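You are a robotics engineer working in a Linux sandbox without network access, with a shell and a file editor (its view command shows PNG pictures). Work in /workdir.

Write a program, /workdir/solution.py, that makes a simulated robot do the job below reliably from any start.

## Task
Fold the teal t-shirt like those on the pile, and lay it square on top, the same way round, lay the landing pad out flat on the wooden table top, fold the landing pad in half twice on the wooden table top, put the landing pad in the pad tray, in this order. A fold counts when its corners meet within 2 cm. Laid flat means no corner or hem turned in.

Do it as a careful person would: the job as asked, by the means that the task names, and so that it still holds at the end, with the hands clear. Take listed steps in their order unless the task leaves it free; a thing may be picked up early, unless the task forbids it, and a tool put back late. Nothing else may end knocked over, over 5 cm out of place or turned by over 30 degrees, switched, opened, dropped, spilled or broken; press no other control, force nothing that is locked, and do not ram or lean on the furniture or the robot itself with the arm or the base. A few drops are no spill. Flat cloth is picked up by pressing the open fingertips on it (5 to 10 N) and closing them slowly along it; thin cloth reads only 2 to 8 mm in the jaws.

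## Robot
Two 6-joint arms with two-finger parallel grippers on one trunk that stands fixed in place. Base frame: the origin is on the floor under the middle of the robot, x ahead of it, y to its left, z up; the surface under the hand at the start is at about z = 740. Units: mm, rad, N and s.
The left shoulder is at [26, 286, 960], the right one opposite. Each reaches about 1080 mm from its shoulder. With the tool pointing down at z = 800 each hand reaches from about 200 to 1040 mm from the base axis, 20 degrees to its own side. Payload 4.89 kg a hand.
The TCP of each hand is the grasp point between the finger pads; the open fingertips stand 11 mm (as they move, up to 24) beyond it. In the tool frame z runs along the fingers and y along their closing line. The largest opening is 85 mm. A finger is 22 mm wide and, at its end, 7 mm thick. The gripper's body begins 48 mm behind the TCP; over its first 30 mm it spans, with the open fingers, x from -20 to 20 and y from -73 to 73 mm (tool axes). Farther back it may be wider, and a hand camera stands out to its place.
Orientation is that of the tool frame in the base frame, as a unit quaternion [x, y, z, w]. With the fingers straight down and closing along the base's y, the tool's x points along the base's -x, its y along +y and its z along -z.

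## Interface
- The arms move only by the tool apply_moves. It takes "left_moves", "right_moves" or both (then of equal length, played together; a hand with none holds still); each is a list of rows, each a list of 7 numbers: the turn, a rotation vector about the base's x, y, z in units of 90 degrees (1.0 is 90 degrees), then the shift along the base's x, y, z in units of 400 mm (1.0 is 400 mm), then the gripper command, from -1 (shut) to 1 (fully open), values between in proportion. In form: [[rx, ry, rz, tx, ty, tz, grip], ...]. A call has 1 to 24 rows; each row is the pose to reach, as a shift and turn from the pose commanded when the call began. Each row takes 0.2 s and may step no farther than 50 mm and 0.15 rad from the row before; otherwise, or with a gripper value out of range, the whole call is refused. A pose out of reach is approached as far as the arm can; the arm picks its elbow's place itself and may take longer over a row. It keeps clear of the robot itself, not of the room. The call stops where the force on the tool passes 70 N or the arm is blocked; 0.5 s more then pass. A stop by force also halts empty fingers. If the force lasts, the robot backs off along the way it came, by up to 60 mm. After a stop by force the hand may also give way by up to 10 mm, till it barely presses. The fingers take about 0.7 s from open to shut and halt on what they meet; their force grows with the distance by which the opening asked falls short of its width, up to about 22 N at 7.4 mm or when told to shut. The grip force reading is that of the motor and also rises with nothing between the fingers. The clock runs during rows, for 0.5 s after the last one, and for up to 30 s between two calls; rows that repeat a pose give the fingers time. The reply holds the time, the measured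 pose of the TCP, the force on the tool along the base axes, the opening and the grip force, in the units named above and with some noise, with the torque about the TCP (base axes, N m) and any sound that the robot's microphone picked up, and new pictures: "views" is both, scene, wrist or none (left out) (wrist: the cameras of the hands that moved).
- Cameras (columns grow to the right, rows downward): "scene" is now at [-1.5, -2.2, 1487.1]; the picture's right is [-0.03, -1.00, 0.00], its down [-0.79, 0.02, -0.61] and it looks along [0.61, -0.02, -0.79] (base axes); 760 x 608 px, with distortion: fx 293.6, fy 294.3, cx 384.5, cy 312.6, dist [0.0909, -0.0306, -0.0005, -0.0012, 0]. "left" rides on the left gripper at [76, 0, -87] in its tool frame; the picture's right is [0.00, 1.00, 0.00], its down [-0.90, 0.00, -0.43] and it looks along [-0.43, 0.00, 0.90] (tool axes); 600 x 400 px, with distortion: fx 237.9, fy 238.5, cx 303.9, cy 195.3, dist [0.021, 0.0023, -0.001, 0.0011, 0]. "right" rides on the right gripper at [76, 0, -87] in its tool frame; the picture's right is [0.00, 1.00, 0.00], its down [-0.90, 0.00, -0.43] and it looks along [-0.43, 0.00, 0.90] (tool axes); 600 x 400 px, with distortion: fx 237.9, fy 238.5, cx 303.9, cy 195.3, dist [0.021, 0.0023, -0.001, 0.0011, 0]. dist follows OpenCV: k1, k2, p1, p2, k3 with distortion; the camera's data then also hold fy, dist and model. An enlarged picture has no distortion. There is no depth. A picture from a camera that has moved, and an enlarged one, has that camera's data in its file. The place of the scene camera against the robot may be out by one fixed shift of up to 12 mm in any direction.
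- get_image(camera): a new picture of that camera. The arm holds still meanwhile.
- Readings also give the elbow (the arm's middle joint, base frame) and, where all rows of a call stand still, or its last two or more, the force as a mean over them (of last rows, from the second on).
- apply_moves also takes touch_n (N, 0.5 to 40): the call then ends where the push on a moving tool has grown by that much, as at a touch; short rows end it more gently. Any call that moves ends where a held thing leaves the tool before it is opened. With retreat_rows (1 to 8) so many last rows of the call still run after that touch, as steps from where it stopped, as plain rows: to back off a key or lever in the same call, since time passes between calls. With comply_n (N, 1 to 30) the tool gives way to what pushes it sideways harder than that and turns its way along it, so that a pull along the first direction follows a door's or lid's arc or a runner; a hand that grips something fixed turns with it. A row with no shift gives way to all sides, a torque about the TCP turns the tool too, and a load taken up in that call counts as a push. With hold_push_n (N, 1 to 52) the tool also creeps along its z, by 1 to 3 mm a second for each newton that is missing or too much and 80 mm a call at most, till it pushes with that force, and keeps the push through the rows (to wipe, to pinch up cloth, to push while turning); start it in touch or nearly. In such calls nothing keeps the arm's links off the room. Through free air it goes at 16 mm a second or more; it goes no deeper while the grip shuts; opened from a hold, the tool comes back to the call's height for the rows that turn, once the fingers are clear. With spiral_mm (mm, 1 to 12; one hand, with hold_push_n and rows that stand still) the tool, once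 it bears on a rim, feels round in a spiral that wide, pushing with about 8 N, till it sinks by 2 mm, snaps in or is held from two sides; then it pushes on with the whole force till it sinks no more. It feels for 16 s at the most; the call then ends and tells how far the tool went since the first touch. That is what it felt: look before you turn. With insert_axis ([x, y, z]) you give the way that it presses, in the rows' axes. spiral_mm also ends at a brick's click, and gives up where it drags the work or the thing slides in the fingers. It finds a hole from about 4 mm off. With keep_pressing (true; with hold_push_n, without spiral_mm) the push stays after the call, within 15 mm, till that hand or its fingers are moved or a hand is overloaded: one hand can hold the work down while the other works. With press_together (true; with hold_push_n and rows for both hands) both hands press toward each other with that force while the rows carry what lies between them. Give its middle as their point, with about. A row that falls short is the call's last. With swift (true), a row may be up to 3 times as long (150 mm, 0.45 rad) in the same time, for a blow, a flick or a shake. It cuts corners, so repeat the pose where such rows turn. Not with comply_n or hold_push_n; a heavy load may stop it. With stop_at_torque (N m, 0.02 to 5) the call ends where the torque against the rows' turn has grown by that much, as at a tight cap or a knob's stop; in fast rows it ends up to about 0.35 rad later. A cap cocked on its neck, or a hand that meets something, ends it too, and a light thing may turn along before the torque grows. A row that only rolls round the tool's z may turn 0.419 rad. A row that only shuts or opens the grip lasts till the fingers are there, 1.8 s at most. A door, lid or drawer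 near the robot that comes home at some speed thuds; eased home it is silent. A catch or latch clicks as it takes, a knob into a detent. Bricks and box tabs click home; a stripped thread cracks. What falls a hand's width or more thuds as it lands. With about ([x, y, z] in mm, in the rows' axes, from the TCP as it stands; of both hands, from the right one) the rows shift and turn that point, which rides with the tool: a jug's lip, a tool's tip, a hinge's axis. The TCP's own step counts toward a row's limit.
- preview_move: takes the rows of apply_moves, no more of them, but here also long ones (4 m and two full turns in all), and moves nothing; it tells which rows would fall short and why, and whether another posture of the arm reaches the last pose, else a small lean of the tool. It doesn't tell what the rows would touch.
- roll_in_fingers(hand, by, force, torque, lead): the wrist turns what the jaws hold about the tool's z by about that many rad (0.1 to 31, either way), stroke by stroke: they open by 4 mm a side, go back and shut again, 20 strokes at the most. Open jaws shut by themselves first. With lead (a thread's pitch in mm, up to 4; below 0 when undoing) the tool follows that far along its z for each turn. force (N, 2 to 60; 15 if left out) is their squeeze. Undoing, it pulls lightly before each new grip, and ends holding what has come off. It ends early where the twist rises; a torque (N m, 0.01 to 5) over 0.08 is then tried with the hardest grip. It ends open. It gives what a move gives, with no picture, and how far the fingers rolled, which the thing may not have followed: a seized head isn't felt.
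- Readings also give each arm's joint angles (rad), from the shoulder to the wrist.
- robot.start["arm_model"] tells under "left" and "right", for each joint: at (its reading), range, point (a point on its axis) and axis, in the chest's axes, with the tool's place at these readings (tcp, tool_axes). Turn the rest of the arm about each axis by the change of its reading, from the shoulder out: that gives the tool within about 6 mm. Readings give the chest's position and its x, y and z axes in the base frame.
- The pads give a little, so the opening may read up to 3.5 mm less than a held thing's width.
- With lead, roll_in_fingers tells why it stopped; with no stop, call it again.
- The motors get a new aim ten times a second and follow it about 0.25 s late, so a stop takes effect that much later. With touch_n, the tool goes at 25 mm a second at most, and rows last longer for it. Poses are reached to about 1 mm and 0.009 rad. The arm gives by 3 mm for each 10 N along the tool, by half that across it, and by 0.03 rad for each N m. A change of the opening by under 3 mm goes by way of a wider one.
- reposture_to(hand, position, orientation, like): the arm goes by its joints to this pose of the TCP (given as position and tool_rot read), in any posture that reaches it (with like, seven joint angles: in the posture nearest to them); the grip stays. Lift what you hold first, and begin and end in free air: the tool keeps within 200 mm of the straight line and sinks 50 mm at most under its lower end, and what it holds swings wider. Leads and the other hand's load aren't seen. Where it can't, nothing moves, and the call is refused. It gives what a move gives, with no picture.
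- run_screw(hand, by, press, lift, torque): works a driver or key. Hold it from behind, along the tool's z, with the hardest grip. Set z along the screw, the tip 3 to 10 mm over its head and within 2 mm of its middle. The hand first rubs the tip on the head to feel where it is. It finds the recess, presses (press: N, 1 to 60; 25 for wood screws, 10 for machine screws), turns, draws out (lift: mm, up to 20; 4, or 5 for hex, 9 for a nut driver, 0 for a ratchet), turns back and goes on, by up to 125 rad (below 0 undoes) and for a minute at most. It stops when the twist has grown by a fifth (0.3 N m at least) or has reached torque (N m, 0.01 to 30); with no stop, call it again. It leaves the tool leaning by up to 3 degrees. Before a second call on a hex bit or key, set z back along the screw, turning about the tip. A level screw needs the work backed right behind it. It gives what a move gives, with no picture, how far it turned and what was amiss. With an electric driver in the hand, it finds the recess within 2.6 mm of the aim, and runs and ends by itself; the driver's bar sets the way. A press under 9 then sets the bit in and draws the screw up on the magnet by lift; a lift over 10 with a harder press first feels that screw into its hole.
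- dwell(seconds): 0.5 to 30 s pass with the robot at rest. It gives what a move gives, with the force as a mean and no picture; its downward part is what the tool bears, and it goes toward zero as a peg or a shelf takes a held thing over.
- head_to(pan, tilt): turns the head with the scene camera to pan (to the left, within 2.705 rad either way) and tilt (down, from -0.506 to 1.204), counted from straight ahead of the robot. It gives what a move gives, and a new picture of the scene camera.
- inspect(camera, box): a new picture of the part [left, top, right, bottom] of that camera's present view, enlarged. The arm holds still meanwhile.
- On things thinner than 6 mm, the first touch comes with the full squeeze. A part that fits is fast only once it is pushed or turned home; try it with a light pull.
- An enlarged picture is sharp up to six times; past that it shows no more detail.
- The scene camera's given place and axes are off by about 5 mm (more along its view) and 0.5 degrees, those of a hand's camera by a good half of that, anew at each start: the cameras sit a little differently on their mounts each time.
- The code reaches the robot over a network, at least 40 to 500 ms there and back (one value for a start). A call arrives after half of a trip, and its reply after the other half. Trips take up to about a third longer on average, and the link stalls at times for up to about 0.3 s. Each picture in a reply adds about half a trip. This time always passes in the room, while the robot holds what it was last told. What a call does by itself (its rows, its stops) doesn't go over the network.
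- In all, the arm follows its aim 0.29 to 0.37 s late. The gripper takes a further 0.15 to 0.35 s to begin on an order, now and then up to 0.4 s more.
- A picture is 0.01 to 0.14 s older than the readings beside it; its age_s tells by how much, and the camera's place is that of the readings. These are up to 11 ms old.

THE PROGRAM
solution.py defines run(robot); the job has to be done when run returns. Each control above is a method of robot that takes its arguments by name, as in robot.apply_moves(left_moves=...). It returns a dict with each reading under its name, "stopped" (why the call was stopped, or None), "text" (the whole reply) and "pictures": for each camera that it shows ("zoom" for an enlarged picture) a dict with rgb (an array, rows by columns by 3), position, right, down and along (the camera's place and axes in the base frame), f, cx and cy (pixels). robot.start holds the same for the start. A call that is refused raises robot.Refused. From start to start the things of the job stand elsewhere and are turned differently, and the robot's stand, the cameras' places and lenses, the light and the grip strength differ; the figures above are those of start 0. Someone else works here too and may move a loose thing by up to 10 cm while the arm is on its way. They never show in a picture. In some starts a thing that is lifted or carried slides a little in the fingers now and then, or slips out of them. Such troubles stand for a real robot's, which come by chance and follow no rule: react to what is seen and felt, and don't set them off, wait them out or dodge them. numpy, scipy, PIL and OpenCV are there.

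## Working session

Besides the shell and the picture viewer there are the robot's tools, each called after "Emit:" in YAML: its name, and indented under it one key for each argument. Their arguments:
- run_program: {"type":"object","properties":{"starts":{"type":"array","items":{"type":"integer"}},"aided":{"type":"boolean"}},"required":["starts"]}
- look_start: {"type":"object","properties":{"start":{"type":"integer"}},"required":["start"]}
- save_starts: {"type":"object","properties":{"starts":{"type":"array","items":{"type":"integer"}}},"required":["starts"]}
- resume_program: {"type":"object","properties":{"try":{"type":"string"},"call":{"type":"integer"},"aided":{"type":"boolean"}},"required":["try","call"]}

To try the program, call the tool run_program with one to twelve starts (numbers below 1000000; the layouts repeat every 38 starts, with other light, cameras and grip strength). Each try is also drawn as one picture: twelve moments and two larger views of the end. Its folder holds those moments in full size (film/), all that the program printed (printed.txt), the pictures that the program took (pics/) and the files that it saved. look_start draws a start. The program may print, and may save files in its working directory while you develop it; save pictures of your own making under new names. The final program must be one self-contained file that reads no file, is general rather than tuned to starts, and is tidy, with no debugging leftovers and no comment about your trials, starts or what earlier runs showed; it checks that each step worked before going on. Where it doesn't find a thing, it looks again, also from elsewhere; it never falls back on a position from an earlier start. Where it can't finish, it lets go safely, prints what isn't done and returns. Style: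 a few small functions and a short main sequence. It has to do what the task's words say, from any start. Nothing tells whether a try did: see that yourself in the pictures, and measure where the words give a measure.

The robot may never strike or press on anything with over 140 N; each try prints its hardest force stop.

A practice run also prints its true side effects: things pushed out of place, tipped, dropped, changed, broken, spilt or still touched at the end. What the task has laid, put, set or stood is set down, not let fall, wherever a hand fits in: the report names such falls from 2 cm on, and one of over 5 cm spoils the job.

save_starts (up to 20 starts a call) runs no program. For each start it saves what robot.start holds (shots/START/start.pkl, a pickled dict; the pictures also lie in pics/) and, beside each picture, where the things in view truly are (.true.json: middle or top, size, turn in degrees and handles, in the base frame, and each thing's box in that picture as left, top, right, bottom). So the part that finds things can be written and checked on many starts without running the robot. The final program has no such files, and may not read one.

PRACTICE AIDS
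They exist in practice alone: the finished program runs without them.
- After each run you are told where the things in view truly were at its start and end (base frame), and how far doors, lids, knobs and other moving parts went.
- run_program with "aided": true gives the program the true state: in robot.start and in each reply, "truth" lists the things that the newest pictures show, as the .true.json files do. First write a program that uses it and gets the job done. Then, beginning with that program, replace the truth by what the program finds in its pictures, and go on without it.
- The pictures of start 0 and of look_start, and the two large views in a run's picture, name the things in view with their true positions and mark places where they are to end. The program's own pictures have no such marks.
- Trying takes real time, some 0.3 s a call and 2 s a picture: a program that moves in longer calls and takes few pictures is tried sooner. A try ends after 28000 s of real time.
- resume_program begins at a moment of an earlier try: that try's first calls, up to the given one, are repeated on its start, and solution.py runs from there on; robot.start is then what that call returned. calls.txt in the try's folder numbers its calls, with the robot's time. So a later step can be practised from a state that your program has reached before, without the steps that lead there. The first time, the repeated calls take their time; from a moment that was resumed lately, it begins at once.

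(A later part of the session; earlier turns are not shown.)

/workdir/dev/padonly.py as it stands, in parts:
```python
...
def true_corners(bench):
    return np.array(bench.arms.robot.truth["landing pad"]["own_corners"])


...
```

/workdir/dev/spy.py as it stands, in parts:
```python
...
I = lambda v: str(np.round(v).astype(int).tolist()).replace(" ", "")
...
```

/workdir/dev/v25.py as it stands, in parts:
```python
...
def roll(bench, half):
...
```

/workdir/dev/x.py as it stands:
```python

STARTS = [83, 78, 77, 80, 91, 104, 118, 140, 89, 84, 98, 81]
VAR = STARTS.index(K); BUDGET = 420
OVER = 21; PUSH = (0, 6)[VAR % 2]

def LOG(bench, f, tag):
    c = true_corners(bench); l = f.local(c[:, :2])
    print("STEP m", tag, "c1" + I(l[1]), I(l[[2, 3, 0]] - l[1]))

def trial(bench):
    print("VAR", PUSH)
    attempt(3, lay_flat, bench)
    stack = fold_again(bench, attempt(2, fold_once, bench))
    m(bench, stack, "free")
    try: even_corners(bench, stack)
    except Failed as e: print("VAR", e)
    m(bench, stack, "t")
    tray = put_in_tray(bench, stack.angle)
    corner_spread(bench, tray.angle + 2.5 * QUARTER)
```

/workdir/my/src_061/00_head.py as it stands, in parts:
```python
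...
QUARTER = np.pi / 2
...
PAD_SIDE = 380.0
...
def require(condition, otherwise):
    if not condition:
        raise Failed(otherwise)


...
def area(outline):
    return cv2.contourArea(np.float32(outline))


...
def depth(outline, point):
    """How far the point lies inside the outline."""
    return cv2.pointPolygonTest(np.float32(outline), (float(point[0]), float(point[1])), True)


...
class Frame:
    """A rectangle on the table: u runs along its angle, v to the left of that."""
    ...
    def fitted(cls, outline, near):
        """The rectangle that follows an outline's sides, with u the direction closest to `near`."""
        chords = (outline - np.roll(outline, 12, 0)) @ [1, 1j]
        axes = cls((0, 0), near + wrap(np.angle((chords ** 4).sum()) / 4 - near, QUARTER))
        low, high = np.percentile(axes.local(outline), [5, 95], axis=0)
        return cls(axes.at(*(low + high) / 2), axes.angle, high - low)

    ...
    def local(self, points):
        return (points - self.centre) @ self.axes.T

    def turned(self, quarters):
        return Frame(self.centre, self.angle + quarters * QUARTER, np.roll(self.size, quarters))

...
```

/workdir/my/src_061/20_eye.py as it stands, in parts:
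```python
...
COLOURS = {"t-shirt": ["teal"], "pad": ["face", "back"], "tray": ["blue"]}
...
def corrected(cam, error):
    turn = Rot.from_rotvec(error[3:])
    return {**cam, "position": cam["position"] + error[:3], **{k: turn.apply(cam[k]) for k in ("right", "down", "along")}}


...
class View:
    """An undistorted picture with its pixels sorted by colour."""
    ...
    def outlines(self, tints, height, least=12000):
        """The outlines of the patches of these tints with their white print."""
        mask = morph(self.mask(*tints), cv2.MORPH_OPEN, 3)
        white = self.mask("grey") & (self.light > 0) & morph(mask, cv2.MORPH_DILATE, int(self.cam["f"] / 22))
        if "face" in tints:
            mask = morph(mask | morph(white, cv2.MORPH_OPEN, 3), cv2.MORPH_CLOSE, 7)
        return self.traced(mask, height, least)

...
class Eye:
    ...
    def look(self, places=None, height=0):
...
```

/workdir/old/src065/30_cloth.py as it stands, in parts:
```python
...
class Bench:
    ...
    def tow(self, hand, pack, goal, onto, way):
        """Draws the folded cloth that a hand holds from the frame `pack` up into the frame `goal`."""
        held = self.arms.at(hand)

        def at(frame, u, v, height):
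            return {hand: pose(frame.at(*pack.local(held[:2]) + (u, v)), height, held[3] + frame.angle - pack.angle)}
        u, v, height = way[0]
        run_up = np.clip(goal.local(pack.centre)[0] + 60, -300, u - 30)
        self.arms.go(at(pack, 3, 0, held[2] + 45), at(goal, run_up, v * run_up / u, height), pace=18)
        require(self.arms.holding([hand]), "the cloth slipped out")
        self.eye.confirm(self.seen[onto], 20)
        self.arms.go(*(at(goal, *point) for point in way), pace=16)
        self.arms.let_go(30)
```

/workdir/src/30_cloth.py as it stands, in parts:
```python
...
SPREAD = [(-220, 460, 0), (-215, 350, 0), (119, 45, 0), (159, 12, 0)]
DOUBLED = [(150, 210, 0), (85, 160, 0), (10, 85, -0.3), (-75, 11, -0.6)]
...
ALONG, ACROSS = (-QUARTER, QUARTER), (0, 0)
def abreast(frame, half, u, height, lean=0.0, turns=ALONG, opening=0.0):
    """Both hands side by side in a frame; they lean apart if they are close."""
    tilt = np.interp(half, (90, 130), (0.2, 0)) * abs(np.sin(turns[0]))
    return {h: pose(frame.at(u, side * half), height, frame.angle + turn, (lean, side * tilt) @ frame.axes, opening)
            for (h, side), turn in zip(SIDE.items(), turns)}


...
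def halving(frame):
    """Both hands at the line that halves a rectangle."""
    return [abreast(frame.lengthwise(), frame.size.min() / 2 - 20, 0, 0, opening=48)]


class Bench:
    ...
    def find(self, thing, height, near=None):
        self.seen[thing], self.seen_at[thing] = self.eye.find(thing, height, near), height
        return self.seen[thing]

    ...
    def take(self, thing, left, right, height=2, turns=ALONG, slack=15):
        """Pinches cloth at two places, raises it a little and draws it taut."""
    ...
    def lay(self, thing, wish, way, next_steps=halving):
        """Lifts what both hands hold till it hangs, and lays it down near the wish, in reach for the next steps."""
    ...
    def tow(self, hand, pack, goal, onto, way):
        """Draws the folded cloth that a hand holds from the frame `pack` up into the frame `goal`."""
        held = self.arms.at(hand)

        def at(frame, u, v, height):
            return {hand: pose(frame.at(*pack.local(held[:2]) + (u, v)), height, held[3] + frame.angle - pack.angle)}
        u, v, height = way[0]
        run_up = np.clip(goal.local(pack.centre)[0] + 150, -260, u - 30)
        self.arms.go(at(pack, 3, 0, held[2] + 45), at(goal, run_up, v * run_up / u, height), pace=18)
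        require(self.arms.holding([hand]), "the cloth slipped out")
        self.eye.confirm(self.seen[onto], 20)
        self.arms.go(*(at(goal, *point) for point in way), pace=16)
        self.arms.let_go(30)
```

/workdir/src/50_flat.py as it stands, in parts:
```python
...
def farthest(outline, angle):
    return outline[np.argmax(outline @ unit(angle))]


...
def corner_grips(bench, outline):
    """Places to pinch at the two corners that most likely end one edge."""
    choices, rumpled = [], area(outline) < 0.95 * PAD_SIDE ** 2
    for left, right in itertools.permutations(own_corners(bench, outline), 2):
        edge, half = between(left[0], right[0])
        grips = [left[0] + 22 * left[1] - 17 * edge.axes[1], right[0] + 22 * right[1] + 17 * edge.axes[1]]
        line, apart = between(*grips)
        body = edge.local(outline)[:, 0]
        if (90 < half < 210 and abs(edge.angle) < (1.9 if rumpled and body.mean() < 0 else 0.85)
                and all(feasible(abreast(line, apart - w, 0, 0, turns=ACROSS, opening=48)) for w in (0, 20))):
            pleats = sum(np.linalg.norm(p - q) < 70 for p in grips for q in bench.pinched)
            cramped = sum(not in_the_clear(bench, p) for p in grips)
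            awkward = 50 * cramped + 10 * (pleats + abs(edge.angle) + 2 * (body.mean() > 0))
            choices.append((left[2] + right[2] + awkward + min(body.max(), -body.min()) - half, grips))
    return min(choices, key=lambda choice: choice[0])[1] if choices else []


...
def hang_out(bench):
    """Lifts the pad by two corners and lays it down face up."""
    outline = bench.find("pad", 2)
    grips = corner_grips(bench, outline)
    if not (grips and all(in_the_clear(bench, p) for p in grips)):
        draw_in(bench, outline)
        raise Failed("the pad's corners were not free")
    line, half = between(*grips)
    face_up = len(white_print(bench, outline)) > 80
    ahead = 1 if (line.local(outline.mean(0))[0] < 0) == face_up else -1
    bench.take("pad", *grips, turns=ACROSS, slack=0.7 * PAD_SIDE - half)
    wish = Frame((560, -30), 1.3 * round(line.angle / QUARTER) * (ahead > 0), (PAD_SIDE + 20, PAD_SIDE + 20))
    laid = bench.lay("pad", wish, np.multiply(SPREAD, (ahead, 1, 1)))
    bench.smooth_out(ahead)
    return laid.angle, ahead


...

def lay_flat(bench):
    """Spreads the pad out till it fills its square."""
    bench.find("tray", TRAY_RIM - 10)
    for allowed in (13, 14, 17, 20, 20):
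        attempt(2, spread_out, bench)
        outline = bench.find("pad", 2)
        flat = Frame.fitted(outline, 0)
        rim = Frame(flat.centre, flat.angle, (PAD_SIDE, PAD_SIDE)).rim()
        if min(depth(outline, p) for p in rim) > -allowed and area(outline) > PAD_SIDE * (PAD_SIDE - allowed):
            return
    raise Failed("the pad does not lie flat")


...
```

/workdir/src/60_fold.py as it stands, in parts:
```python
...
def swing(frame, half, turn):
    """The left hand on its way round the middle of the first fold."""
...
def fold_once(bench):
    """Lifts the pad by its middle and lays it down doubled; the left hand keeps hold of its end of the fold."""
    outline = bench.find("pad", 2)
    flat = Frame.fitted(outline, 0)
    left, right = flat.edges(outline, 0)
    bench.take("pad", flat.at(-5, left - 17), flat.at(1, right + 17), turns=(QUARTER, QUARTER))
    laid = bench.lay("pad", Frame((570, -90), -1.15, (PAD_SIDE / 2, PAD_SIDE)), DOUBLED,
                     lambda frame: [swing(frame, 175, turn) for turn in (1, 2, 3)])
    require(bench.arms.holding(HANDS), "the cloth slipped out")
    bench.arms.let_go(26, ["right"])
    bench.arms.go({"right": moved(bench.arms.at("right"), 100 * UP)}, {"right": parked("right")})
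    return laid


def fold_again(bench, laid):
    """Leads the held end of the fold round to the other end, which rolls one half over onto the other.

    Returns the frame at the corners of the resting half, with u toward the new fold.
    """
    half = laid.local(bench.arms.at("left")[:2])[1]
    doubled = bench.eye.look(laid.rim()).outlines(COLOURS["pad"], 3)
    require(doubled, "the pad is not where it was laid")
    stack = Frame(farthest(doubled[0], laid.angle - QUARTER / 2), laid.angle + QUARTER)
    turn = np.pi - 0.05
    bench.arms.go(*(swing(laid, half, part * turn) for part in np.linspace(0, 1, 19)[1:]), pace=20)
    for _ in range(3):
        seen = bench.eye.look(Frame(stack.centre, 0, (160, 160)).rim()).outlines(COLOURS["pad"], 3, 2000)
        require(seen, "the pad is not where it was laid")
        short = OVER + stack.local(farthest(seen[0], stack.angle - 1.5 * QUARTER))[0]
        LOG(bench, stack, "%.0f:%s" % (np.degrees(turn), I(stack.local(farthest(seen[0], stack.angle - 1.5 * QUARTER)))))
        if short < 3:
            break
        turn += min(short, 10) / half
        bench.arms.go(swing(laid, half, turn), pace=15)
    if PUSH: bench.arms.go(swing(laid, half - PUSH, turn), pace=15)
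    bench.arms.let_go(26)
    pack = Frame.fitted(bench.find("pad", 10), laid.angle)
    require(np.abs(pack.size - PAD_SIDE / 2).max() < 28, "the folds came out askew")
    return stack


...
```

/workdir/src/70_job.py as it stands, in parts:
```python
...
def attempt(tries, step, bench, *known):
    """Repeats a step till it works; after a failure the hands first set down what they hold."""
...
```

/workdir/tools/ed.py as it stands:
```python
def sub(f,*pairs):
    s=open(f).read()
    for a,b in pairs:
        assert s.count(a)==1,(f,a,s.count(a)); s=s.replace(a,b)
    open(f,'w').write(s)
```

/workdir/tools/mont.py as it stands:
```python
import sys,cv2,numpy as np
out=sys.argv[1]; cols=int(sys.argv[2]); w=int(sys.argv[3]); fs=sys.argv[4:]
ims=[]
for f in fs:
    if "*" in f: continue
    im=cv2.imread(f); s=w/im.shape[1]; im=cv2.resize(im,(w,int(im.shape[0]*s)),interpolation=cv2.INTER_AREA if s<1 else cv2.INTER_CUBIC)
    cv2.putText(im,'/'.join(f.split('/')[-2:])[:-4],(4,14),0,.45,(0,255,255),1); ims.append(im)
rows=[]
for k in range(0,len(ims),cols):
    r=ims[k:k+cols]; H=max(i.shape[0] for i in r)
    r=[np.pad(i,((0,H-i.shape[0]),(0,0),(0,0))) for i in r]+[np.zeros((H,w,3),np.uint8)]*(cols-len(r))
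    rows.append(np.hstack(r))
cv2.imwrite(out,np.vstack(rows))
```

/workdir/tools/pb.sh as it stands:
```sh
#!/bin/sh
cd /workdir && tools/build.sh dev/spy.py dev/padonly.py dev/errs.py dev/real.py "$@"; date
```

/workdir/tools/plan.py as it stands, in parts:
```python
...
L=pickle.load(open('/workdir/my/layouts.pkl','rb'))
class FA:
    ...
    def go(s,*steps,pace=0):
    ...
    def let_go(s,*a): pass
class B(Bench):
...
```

```bash
cd /workdir; python3 tools/mont.py my/m1.png 5 320 $(for s in 104 81 91 77; do ls runs/066_start$s/0[1-5]_*.png; done); for s in 104 81 91 77; do echo == $s; awk '/BEGIN hang_out/,/STEP lay_flat/' runs/066_start$s/log.txt | grep -E 'hold|BEGIN' | sed -E 's/ t=.* l / /; s/ g[0-9]+//g; s/ +hold//' | tr '\n' ';' | cut -c1-900; echo; done
```

```text
== 104
BEGIN hang_out #29; #35 [730,-9,766] F[0,-1,10] o2.7 r [472,-84,766] F[3,1,9] o4.5; #43 [769,-269,768] F[-1,1,4] o55.6 r [447,-318,761] F[1,1,3] o54.8;BEGIN hang_out #55; #61 [428,20,765] F[-2,2,15] o3.8 r [676,57,766] F[0,0,12] o3.7; #71 [511,128,761] F[2,-2,5] o54.2 r [826,38,762] F[-1,-1,4] o54.5; #82 [502,156,766] F[0,-1,4] o0.0 r [843,57,766] F[-1,0,4] o0.2;BEGIN hang_out #88; #94 [496,113,765] F[2,-1,9] o3.4 r [437,-143,766] F[2,2,-4] o2.3; #103 [381,45,762] F[2,0,3] o54.3 r [378,-285,762] F[1,1,4] o54.4; #114 [355,58,766] F[1,-1,6] o0.0 r [346,-297,766] F[1,1,3] o0.0;

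== 81
BEGIN hang_out #29; #35 [678,-88,766] F[0,2,10] o3.4 r [416,-133,766] F[2,0,9] o4.3; #44 [740,-273,767] F[-1,1,5] o54.9 r [417,-319,761] F[1,2,4] o54.3;BEGIN hang_out #56; #62 [403,16,766] F[-3,4,19] o3.2 r [656,51,766] F[0,-1,11] o2.8; #72 [453,126,761] F[2,-2,5] o54.9 r [765,39,762] F[-2,-1,5] o54.5; #83 [459,158,766] F[2,-1,3] o0.2 r [800,59,765] F[-4,-1,6] o0.1;BEGIN hang_out #89; #95 [463,106,766] F[-1,0,15] o5.9 r [386,-143,767] F[1,0,3] o2.9; #105 [379,41,762] F[1,-1,3] o54.4 r [381,-281,762] F[1,0,3] o54.3; #116 [355,58,766] F[2,-1,4] o0.1 r [356,-298,766] F[3,2,7] o0.0;

== 91
BEGIN hang_out #29; #35 [631,-48,766] F[3,3,11] o2.7 r [378,-88,766] F[-1,0,12] o4.4; #45 [699,-251,763] F[-3,1,11] o51.6 r [394,-334,761] F[-1,2,5] o54.7; #56 [724,-264,767] F[-1,0,2] o0.1 r [389,-374,766] F[2,1,3] o0.1;BEGIN hang_out #62; #68 [306,-83,766] F[-1,0,2] o4.4 r [386,-331,767] F[1,0,2] o10.8; #78 [406,68,762] F[2,1,6] o54.7 r [359,-252,762] F[3,0,5] o54.4; #89 [371,94,765] F[1,-1,4] o0.0 r [341,-245,766] F[1,2,2] o0.0;

== 77
BEGIN hang_out #29; #35 [580,-101,766] F[1,2,11] o5.1 r [336,-146,766] F[2,1,3] o3.1; #45 [764,-184,763] F[-2,1,6] o54.8 r [455,-277,762] F[1,2,4] o54.5; #56 [779,-205,767] F[-2,1,3] o0.3 r [444,-312,766] F[0,2,3] o0.0;BEGIN hang_out #62; #68 [361,-18,766] F[-2,0,3] o2.8 r [440,-268,766] F[0,1,1] o2.7; #77 [383,132,762] F[1,0,5] o54.6 r [378,-195,762] F[2,0,5] o54.4; #88 [346,146,766] F[2,0,3] o0.0 r [348,-210,766] F[2,1,3] o0.0;
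```

View /workdir/my/m1.png

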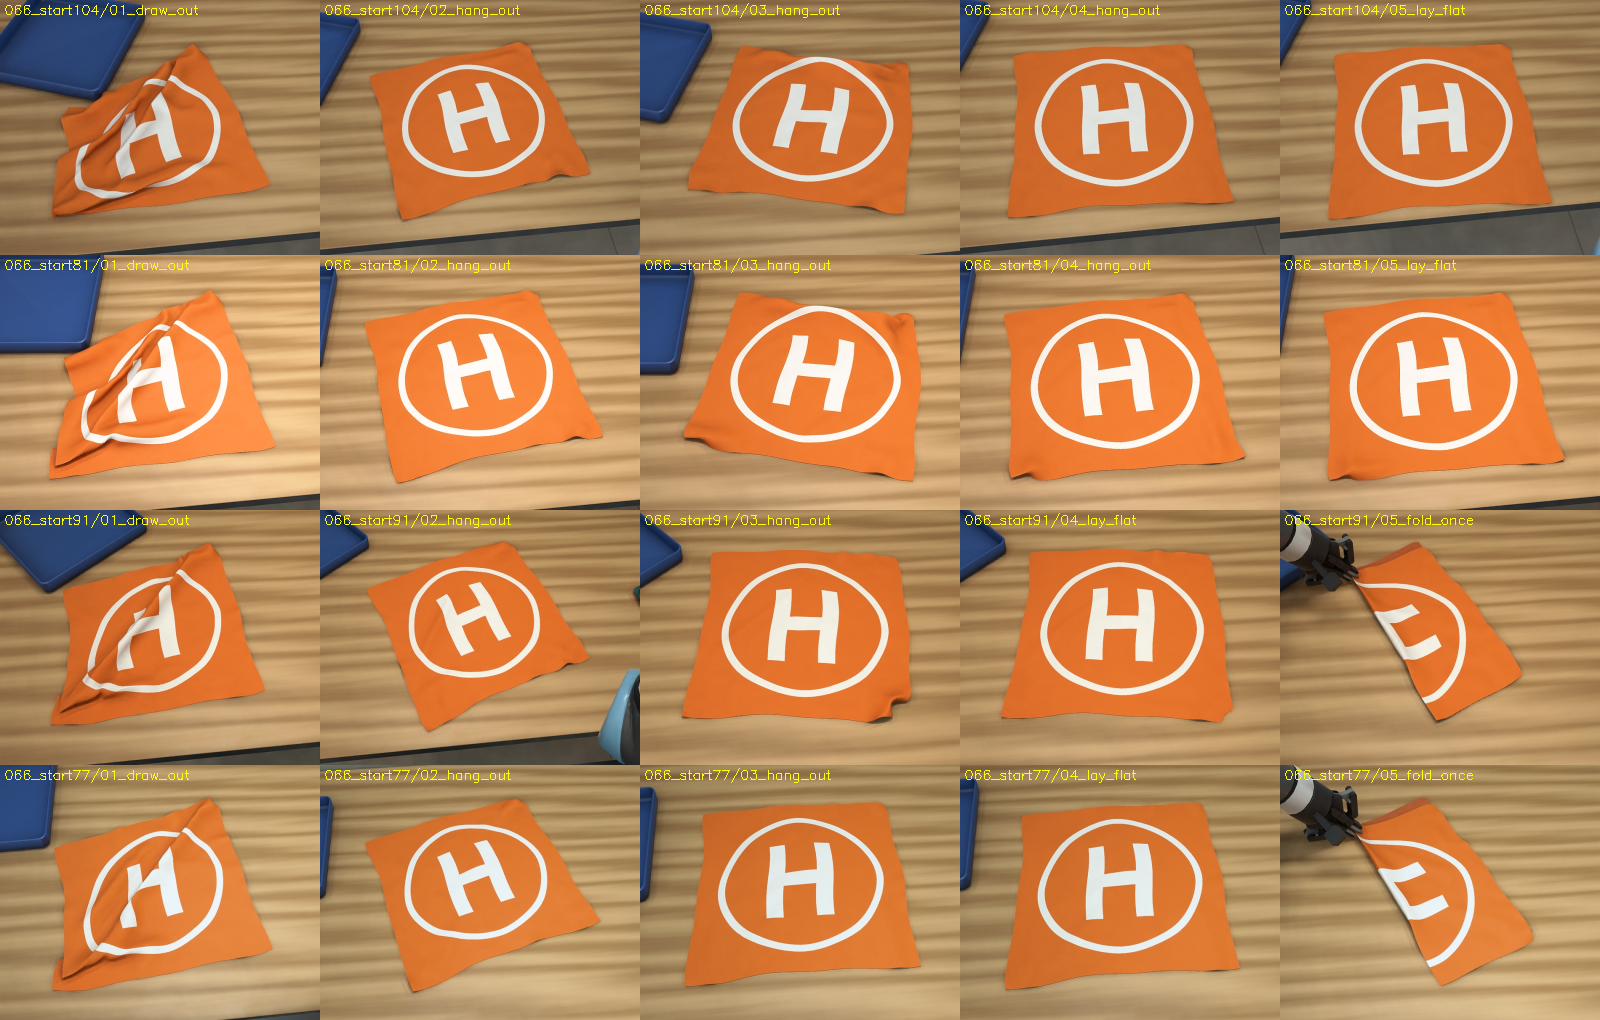

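```bash
cd /workdir; cat tools/lib.py; cat > tools/flat.py <<'E'
exec(open('/workdir/tools/lib.py').read())
rows=[]
for f in sorted(glob.glob('/workdir/runs/0[56]*/*lay_flat.pkl')+glob.glob('/workdir/runs/06*/*hang_out.pkl')):
    d=pickle.load(open(f,'rb'))
    if 'landing pad' not in d['truth']: continue
    v=View(corrected(d,d['error'])); o=v.outlines(COLOURS['pad'],2)
    if not o: continue
    o=o[0]; flat=Frame.fitted(o,0); t=d['truth']['landing pad']; c=np.array(t['own_corners'])[:,:2]
    rim=-min(depth(o,p) for p in Frame(flat.centre,flat.angle,(380,380)).rim())
    tips=np.array([farthest(o,flat.angle+(k+1.5)*QUARTER) for k in range(4)])
    s=np.linalg.norm(tips-np.roll(tips,1,0),axis=1); ts=np.linalg.norm(c-np.roll(c,1,0),axis=1)
    if rim<24: rows.append((380-ts.min(),380-s.min(),537-np.linalg.norm(tips[:2]-tips[2:],axis=1).min(),rim,380-area(o)/380,t['top_z']-740,f[14:17]+'_'+f.split('start')[1][:-12]))
rows.sort()
g=np.array([r[:6] for r in rows if r[0]<7]); print(len(g),g.mean(0).round(1),g.max(0).round(1))
print(' | '.join('%.0f: s%.0f d%.0f r%.0f a%.0f z%d'%r[:6] for r in rows if r[0]>=7))
E
python3 tools/flat.py
```

```text
import glob,pickle,json,sys,time
for _f in sorted(glob.glob('/workdir/src/*.py')): exec(open(_f).read())
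np.set_printoptions(suppress=True,precision=1,linewidth=200)
def loadcam(png):
    c=json.load(open(png[:-4]+'.json')); c={k:(np.array(v) if isinstance(v,list) else v) for k,v in c.items()}
    c['rgb']=cv2.imread(png)[:,:,::-1]; return c

def loadview(pkl):
    z=pickle.load(open(pkl,'rb')); hand=z['position'][2]<1400
    return View(corrected(z,z['error']*(not hand))), z['truth']
150 [ 4.   6.5 10.9  8.9  5.8  4.8] [ 7.  28.1 22.5 14.6 13.8  9. ]
7: s6 d12 r10 a6 z4 | 7: s9 d15 r11 a6 z7 | 8: s13 d14 r11 a9 z8 | 8: s10 d13 r10 a11 z9 | 8: s10 d14 r11 a11 z5 | 8: s11 d16 r12 a12 z5 | 8: s10 d22 r11 a8 z11 | 9: s11 d12 r10 a9 z8 | 9: s9 d15 r10 a6 z9 | 9: s13 d18 r13 a11 z5 | 9: s22 d26 r24 a14 z9 | 9: s14 d21 r18 a11 z9 | 10: s11 d15 r10 a9 z7 | 10: s6 d9 r9 a4 z10 | 10: s5 d9 r9 a4 z10 | 10: s5 d9 r9 a4 z10 | 10: s17 d21 r13 a18 z10 | 10: s12 d18 r12 a17 z10 | 11: s15 d13 r10 a16 z14 | 12: s14 d21 r16 a18 z7 | 12: s15 d23 r17 a17 z11 | 12: s15 d23 r17 a17 z11 | 12: s14 d18 r11 a11 z7 | 12: s19 d22 r15 a16 z11 | 12: s13 d21 r13 a12 z8 | 13: s20 d23 r12 a13 z19 | 13: s19 d24 r17 a19 z7 | 13: s13 d16 r13 a12 z12 | 13: s16 d25 r14 a9 z12 | 13: s12 d15 r12 a11 z13 | 13: s13 d13 r10 a11 z7 | 13: s17 d20 r15 a14 z11 | 14: s12 d19 r15 a13 z15 | 14: s17 d25 r20 a18 z15 | 14: s5 d9 r9 a4 z11 | 14: s21 d24 r17 a15 z9 | 15: s18 d30 r18 a22 z11 | 15: s17 d16 r15 a14 z9 | 15: s50 d24 r17 a10 z9 | 15: s19 d23 r17 a14 z9 | 16: s21 d24 r19 a16 z12 | 16: s18 d25 r16 a22 z11 | 18: s20 d24 r21 a12 z17 | 18: s18 d30 r17 a6 z11 | 18: s19 d23 r20 a13 z15 | 19: s13 d14 r10 a11 z16 | 19: s22 d29 r17 a9 z11 | 20: s24 d22 r21 a12 z14 | 21: s19 d36 r18 a16 z11 | 21: s13 d14 r10 a11 z17 | 21: s20 d24 r24 a10 z17 | 21: s50 d24 r17 a10 z17 | 21: s17 d24 r17 a17 z16 | 21: s20 d11 r23 a17 z25 | 24: s27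 d27 r24 a17 z16 | 25: s23 d28 r14 a11 z9 | 25: s28 d24 r17 a30 z32 | 28: s18 d30 r17 a19 z15 | 30: s40 d36 r24 a15 z21 | 30: s20 d30 r19 a23 z15 | 34: s18 d27 r18 a23 z16 | 35: s17 d23 r15 a18 z17 | 41: s27 d20 r16 a16 z16 | 41: s24 d18 r16 a16 z17 | 42: s30 d41 r22 a35 z31 | 43: s25 d21 r15 a5 z21 | 44: s17 d23 r15 a21 z18 | 44: s19 d23 r15 a21 z18
```

```bash
cd /workdir; python3 - <<'E'
exec(open('tools/ed.py').read())
sub('src/50_flat.py',
('area(outline) < 0.95 * PAD_SIDE ** 2','area(outline) < 0.88 * PAD_SIDE ** 2'),
('''def lay_flat(bench):''','''def lacking(outline):
    """By how much an outline falls short of the pad's full square, along its edges or from corner to corner."""
    flat = Frame.fitted(outline, 0)
    rim = Frame(flat.centre, flat.angle, (PAD_SIDE, PAD_SIDE)).rim()
    tips = np.array([farthest(outline, flat.angle + (k + 0.5) * QUARTER) for k in range(4)])
    sides = np.linalg.norm(tips - np.roll(tips, 1, 0), axis=1)
    return max(PAD_SIDE - sides.min(), PAD_SIDE - area(outline) / PAD_SIDE, *(-depth(outline, p) for p in rim))


def lay_flat(bench):'''),
('''    for allowed in (13, 14, 17, 20, 20):
        attempt(2, spread_out, bench)
        outline = bench.find("pad", 2)
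        flat = Frame.fitted(outline, 0)
        rim = Frame(flat.centre, flat.angle, (PAD_SIDE, PAD_SIDE)).rim()
        if min(depth(outline, p) for p in rim) > -allowed and area(outline) > PAD_SIDE * (PAD_SIDE - allowed):
''','''    for allowed in (12, 13, 14, 16, 18, 20):
        attempt(2, spread_out, bench)
        if lacking(bench.find("pad", 2)) < allowed:
'''),
('''np.multiply(SPREAD, (ahead, 1, 1)))''','''np.multiply(SPREAD, (ahead, 1, 1)),
                     lambda frame: halving(frame) + [abreast(frame, PAD_SIDE / 2, 215 * ahead, 3, turns=ACROSS)])'''))
s=open('src/60_fold.py').read()
a=s.index('    turn = np.pi - 0.05'); b=s.index('    bench.arms.let_go(26)\n    pack')
s=s[:a]+'''    turn = np.pi - 0.05
    bench.arms.go(*(swing(laid, half, part * turn) for part in np.linspace(0, 1, 19)[1:]), pace=20)
    rolled = bench.eye.look(Frame(stack.centre, 0, (160, 160)).rim()).outlines(COLOURS["pad"], 3, 2000)
    require(rolled, "the pad is not where it was laid")
    u, v = stack.local(farthest(rolled[0], stack.angle - 1.5 * QUARTER)) - OVERHANG
    LOG(bench, stack, I(np.add((u, v), OVERHANG)))
    turn += np.clip((u - v) / 2 / half, 0, 0.11)
    bench.arms.go(swing(laid, half, turn), swing(laid, half + np.clip(u + v, -14, 7), turn), pace=15)
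'''+s[b:]
s=s.replace('Frame((570, -90), -1.15,','Frame((560, -30), -0.7,').replace('flat.at(-5, left - 17), flat.at(1, right + 17)','flat.at(UL, left - 17), flat.at(UR, right + 17)')
open('src/60_fold.py','w').write(s)
sub('src/30_cloth.py',('+ 150, -260, u - 30)','+ 60, -300, u - 30)'))
sub('src/30_cloth.py',('run_up = np.clip(goal.local(pack.centre)[0] + 60, -300, u - 30)','run_up = np.clip(goal.local(pack.centre)[0] + 60, -310, 1.3 * u if onto == "pile" else -270)'))
s=open('dev/x.py').read().replace('OVER = 21; PUSH = (0, 6)[VAR % 2]','OVERHANG = (-21, 0); UL, UR = ((7, 1), (11, 1), (11, 6))[VAR % 3]').replace('"VAR", PUSH','"VAR", UL, UR').replace('stack = fold_again(bench, attempt(2, fold_once, bench))','''laid = attempt(2, fold_once, bench)
    c = laid.turned(1).local(true_corners(bench)[:, :2]); print("STEP m", I(c[0] - c[3]), I(c[1] - c[2]))
    stack = fold_again(bench, laid)''').replace('[83, 78, 77, 80, 91, 104, 118, 140, 89, 84, 98, 81]','[83, 78, 77, 80, 91, 114, 104, 140, 89, 84, 98, 117]')
open('dev/x.py','w').write(s)
E
cat > tools/plan3.py <<'E'
exec(open('/workdir/tools/plan.py').read().split('for k,th in L.items')[0])
for k,th in L.items():
    b=B(); T=np.array(th['wooden table top']['top'][:2]); t=th['pad tray']; out=[]
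    tray=Frame(t.get('top',t.get('centre'))[:2],np.radians(t['yaw']),(290,290))
    b.table=Frame(T,0,(730,1580)).rim(); b.seen={'tray':tray.rim(),'pile':Frame(T+(-160,-405),0,(229,189)).rim()}
    for ang,ahead in ((0,1),(0,-1),(1.3,1)):
        try:
            b.take('pad',np.array([650,100.]),np.array([650,-176.]),turns=ACROSS)
            f=b.lay('pad',Frame((560,-30),ang,(400,400)),np.multiply(SPREAD,(ahead,1,1)),lambda frame: halving(frame) + [abreast(frame, PAD_SIDE / 2, 215 * ahead, 3, turns=ACROSS)]); out.append('%d,%d,%.1f'%(*f.centre,f.angle))
        except Failed: out.append('NONE')
    b.take('pad',np.array([550,173.]),np.array([550,-173.]),turns=(QUARTER,QUARTER))
    f=b.lay("pad", Frame((560, -30), -0.7, (PAD_SIDE / 2, PAD_SIDE)), DOUBLED, lambda frame: [swing(frame, 175, turn) for turn in (1, 2, 3)]); out.append('%d,%d,%.1f'%(*f.centre,f.angle))
    print(k,*out,end=' | ')
E
python3 tools/plan3.py
```

```text
0 590,-90,0.0 590,-90,0.0 620,-30,1.3 560,-30,-0.7 | 1 560,-30,0.0 560,-30,0.0 530,-30,1.3 560,-30,-0.7 | 2 560,-120,-0.1 590,-120,-0.1 530,-90,1.3 530,-60,-0.7 | 3 590,-150,0.0 590,-150,0.0 620,-120,1.3 560,-60,-0.7 | 4 590,-240,0.0 590,-240,0.0 650,-210,1.2 560,-60,-0.7 | 5 560,-120,0.0 590,-120,0.0 560,-90,1.3 560,-120,-0.7 | 6 560,-30,0.0 560,-30,0.0 560,-30,1.3 560,-30,-0.7 | 7 560,-30,0.0 560,-30,0.0 560,-30,1.3 560,-30,-0.7 | 8 560,-30,0.0 560,-30,0.0 560,-30,1.3 560,-30,-0.7 | 9 560,-30,0.0 560,-30,0.0 560,-30,1.3 560,-30,-0.7 | 10 590,-60,0.0 590,-60,0.0 620,-60,1.3 560,-30,-0.7 | 11 590,-60,0.0 590,-60,0.0 620,-30,1.3 560,-30,-0.7 | 12 620,-30,0.0 620,-30,0.0 650,-60,1.4 620,-30,-0.7 | 13 620,-30,0.0 620,-30,0.0 650,-60,1.4 620,-30,-0.7 | 14 560,-30,0.0 560,-30,0.0 560,-30,1.3 560,-30,-0.7 | 15 560,-150,-0.1 590,-150,-0.1 530,-120,1.3 530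,-60,-0.7 | 16 590,-30,0.0 590,-30,0.0 620,-30,1.3 560,-30,-0.7 | 17 590,-30,0.0 590,-30,0.0 620,-30,1.3 560,-30,-0.7 | 18 560,-120,-0.1 590,-120,-0.1 560,-120,1.3 560,-90,-0.7 | 19 560,-30,0.0 560,-30,0.0 560,-30,1.3 560,-30,-0.7 | 20 620,-120,0.0 620,-120,0.0 680,-120,1.3 620,-30,-0.7 | 21 560,-30,0.0 560,-30,0.0 560,-30,1.3 560,-30,-0.7 | 22 620,-60,0.0 620,-60,0.0 650,-60,1.4 620,-30,-0.7 | 23 560,-30,0.0 560,-30,0.0 560,-30,1.3 560,-30,-0.7 | 24 560,-30,0.0 560,-30,0.0 560,-30,1.3 560,-30,-0.7 | 25 530,-60,0.0 560,-90,0.0 560,-60,1.3 560,-30,-0.7 | 26 620,-30,0.0 620,-30,0.0 650,-60,1.4 620,-30,-0.7 | 27 560,-30,0.0 560,-30,0.0 560,-30,1.3 560,-30,-0.7 | 28 590,-120,0.0 590,-120,0.0 620,-90,1.3 560,-60,-0.7 | 29 560,-90,0.0 560,-90,0.0 530,-60,1.3 560,-90,-0.7 | 30 620,-240,-0.1 560,-240,0.1 590,-210,1.2 530,-90,-0.7 | 31 560,-30,0.0 560,-30,0.0 560,-30,1.3 560,-30,-0.7 | 32 620,-30,0.0 620,-30,0.0 650,-60,1.4 620,-30,-0.7 | 33 590,-30,0.0 590,-30,0.0 620,-30,1.3 560,-30,-0.7 | 34 590,-30,0.0 590,-30,0.0 620,-30,1.3 560,-30,-0.7 | 35 590,-30,0.0 590,-30,0.0 620,-30,1.3 560,-30,-0.7 | 36 620,-90,0.0 620,-90,0.0 650,-60,1.4 620,-60,-0.7 | 37 620,-180,0.0 620,-180,0.0 680,-150,1.3 620,-90,-0.7 | 
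```

```bash
cd /workdir; sed -i 's/-310, 1.3 \* u if onto == "pile" else -270)/-310, 1.55 * u)/' src/30_cloth.py; grep -n "run_up =" src/30_cloth.py; tools/pb.sh dev/x.py
```

```text
139:        run_up = np.clip(goal.local(pack.centre)[0] + 60, -310, 1.55 * u)
1139 solution.py
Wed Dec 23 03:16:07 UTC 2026
```

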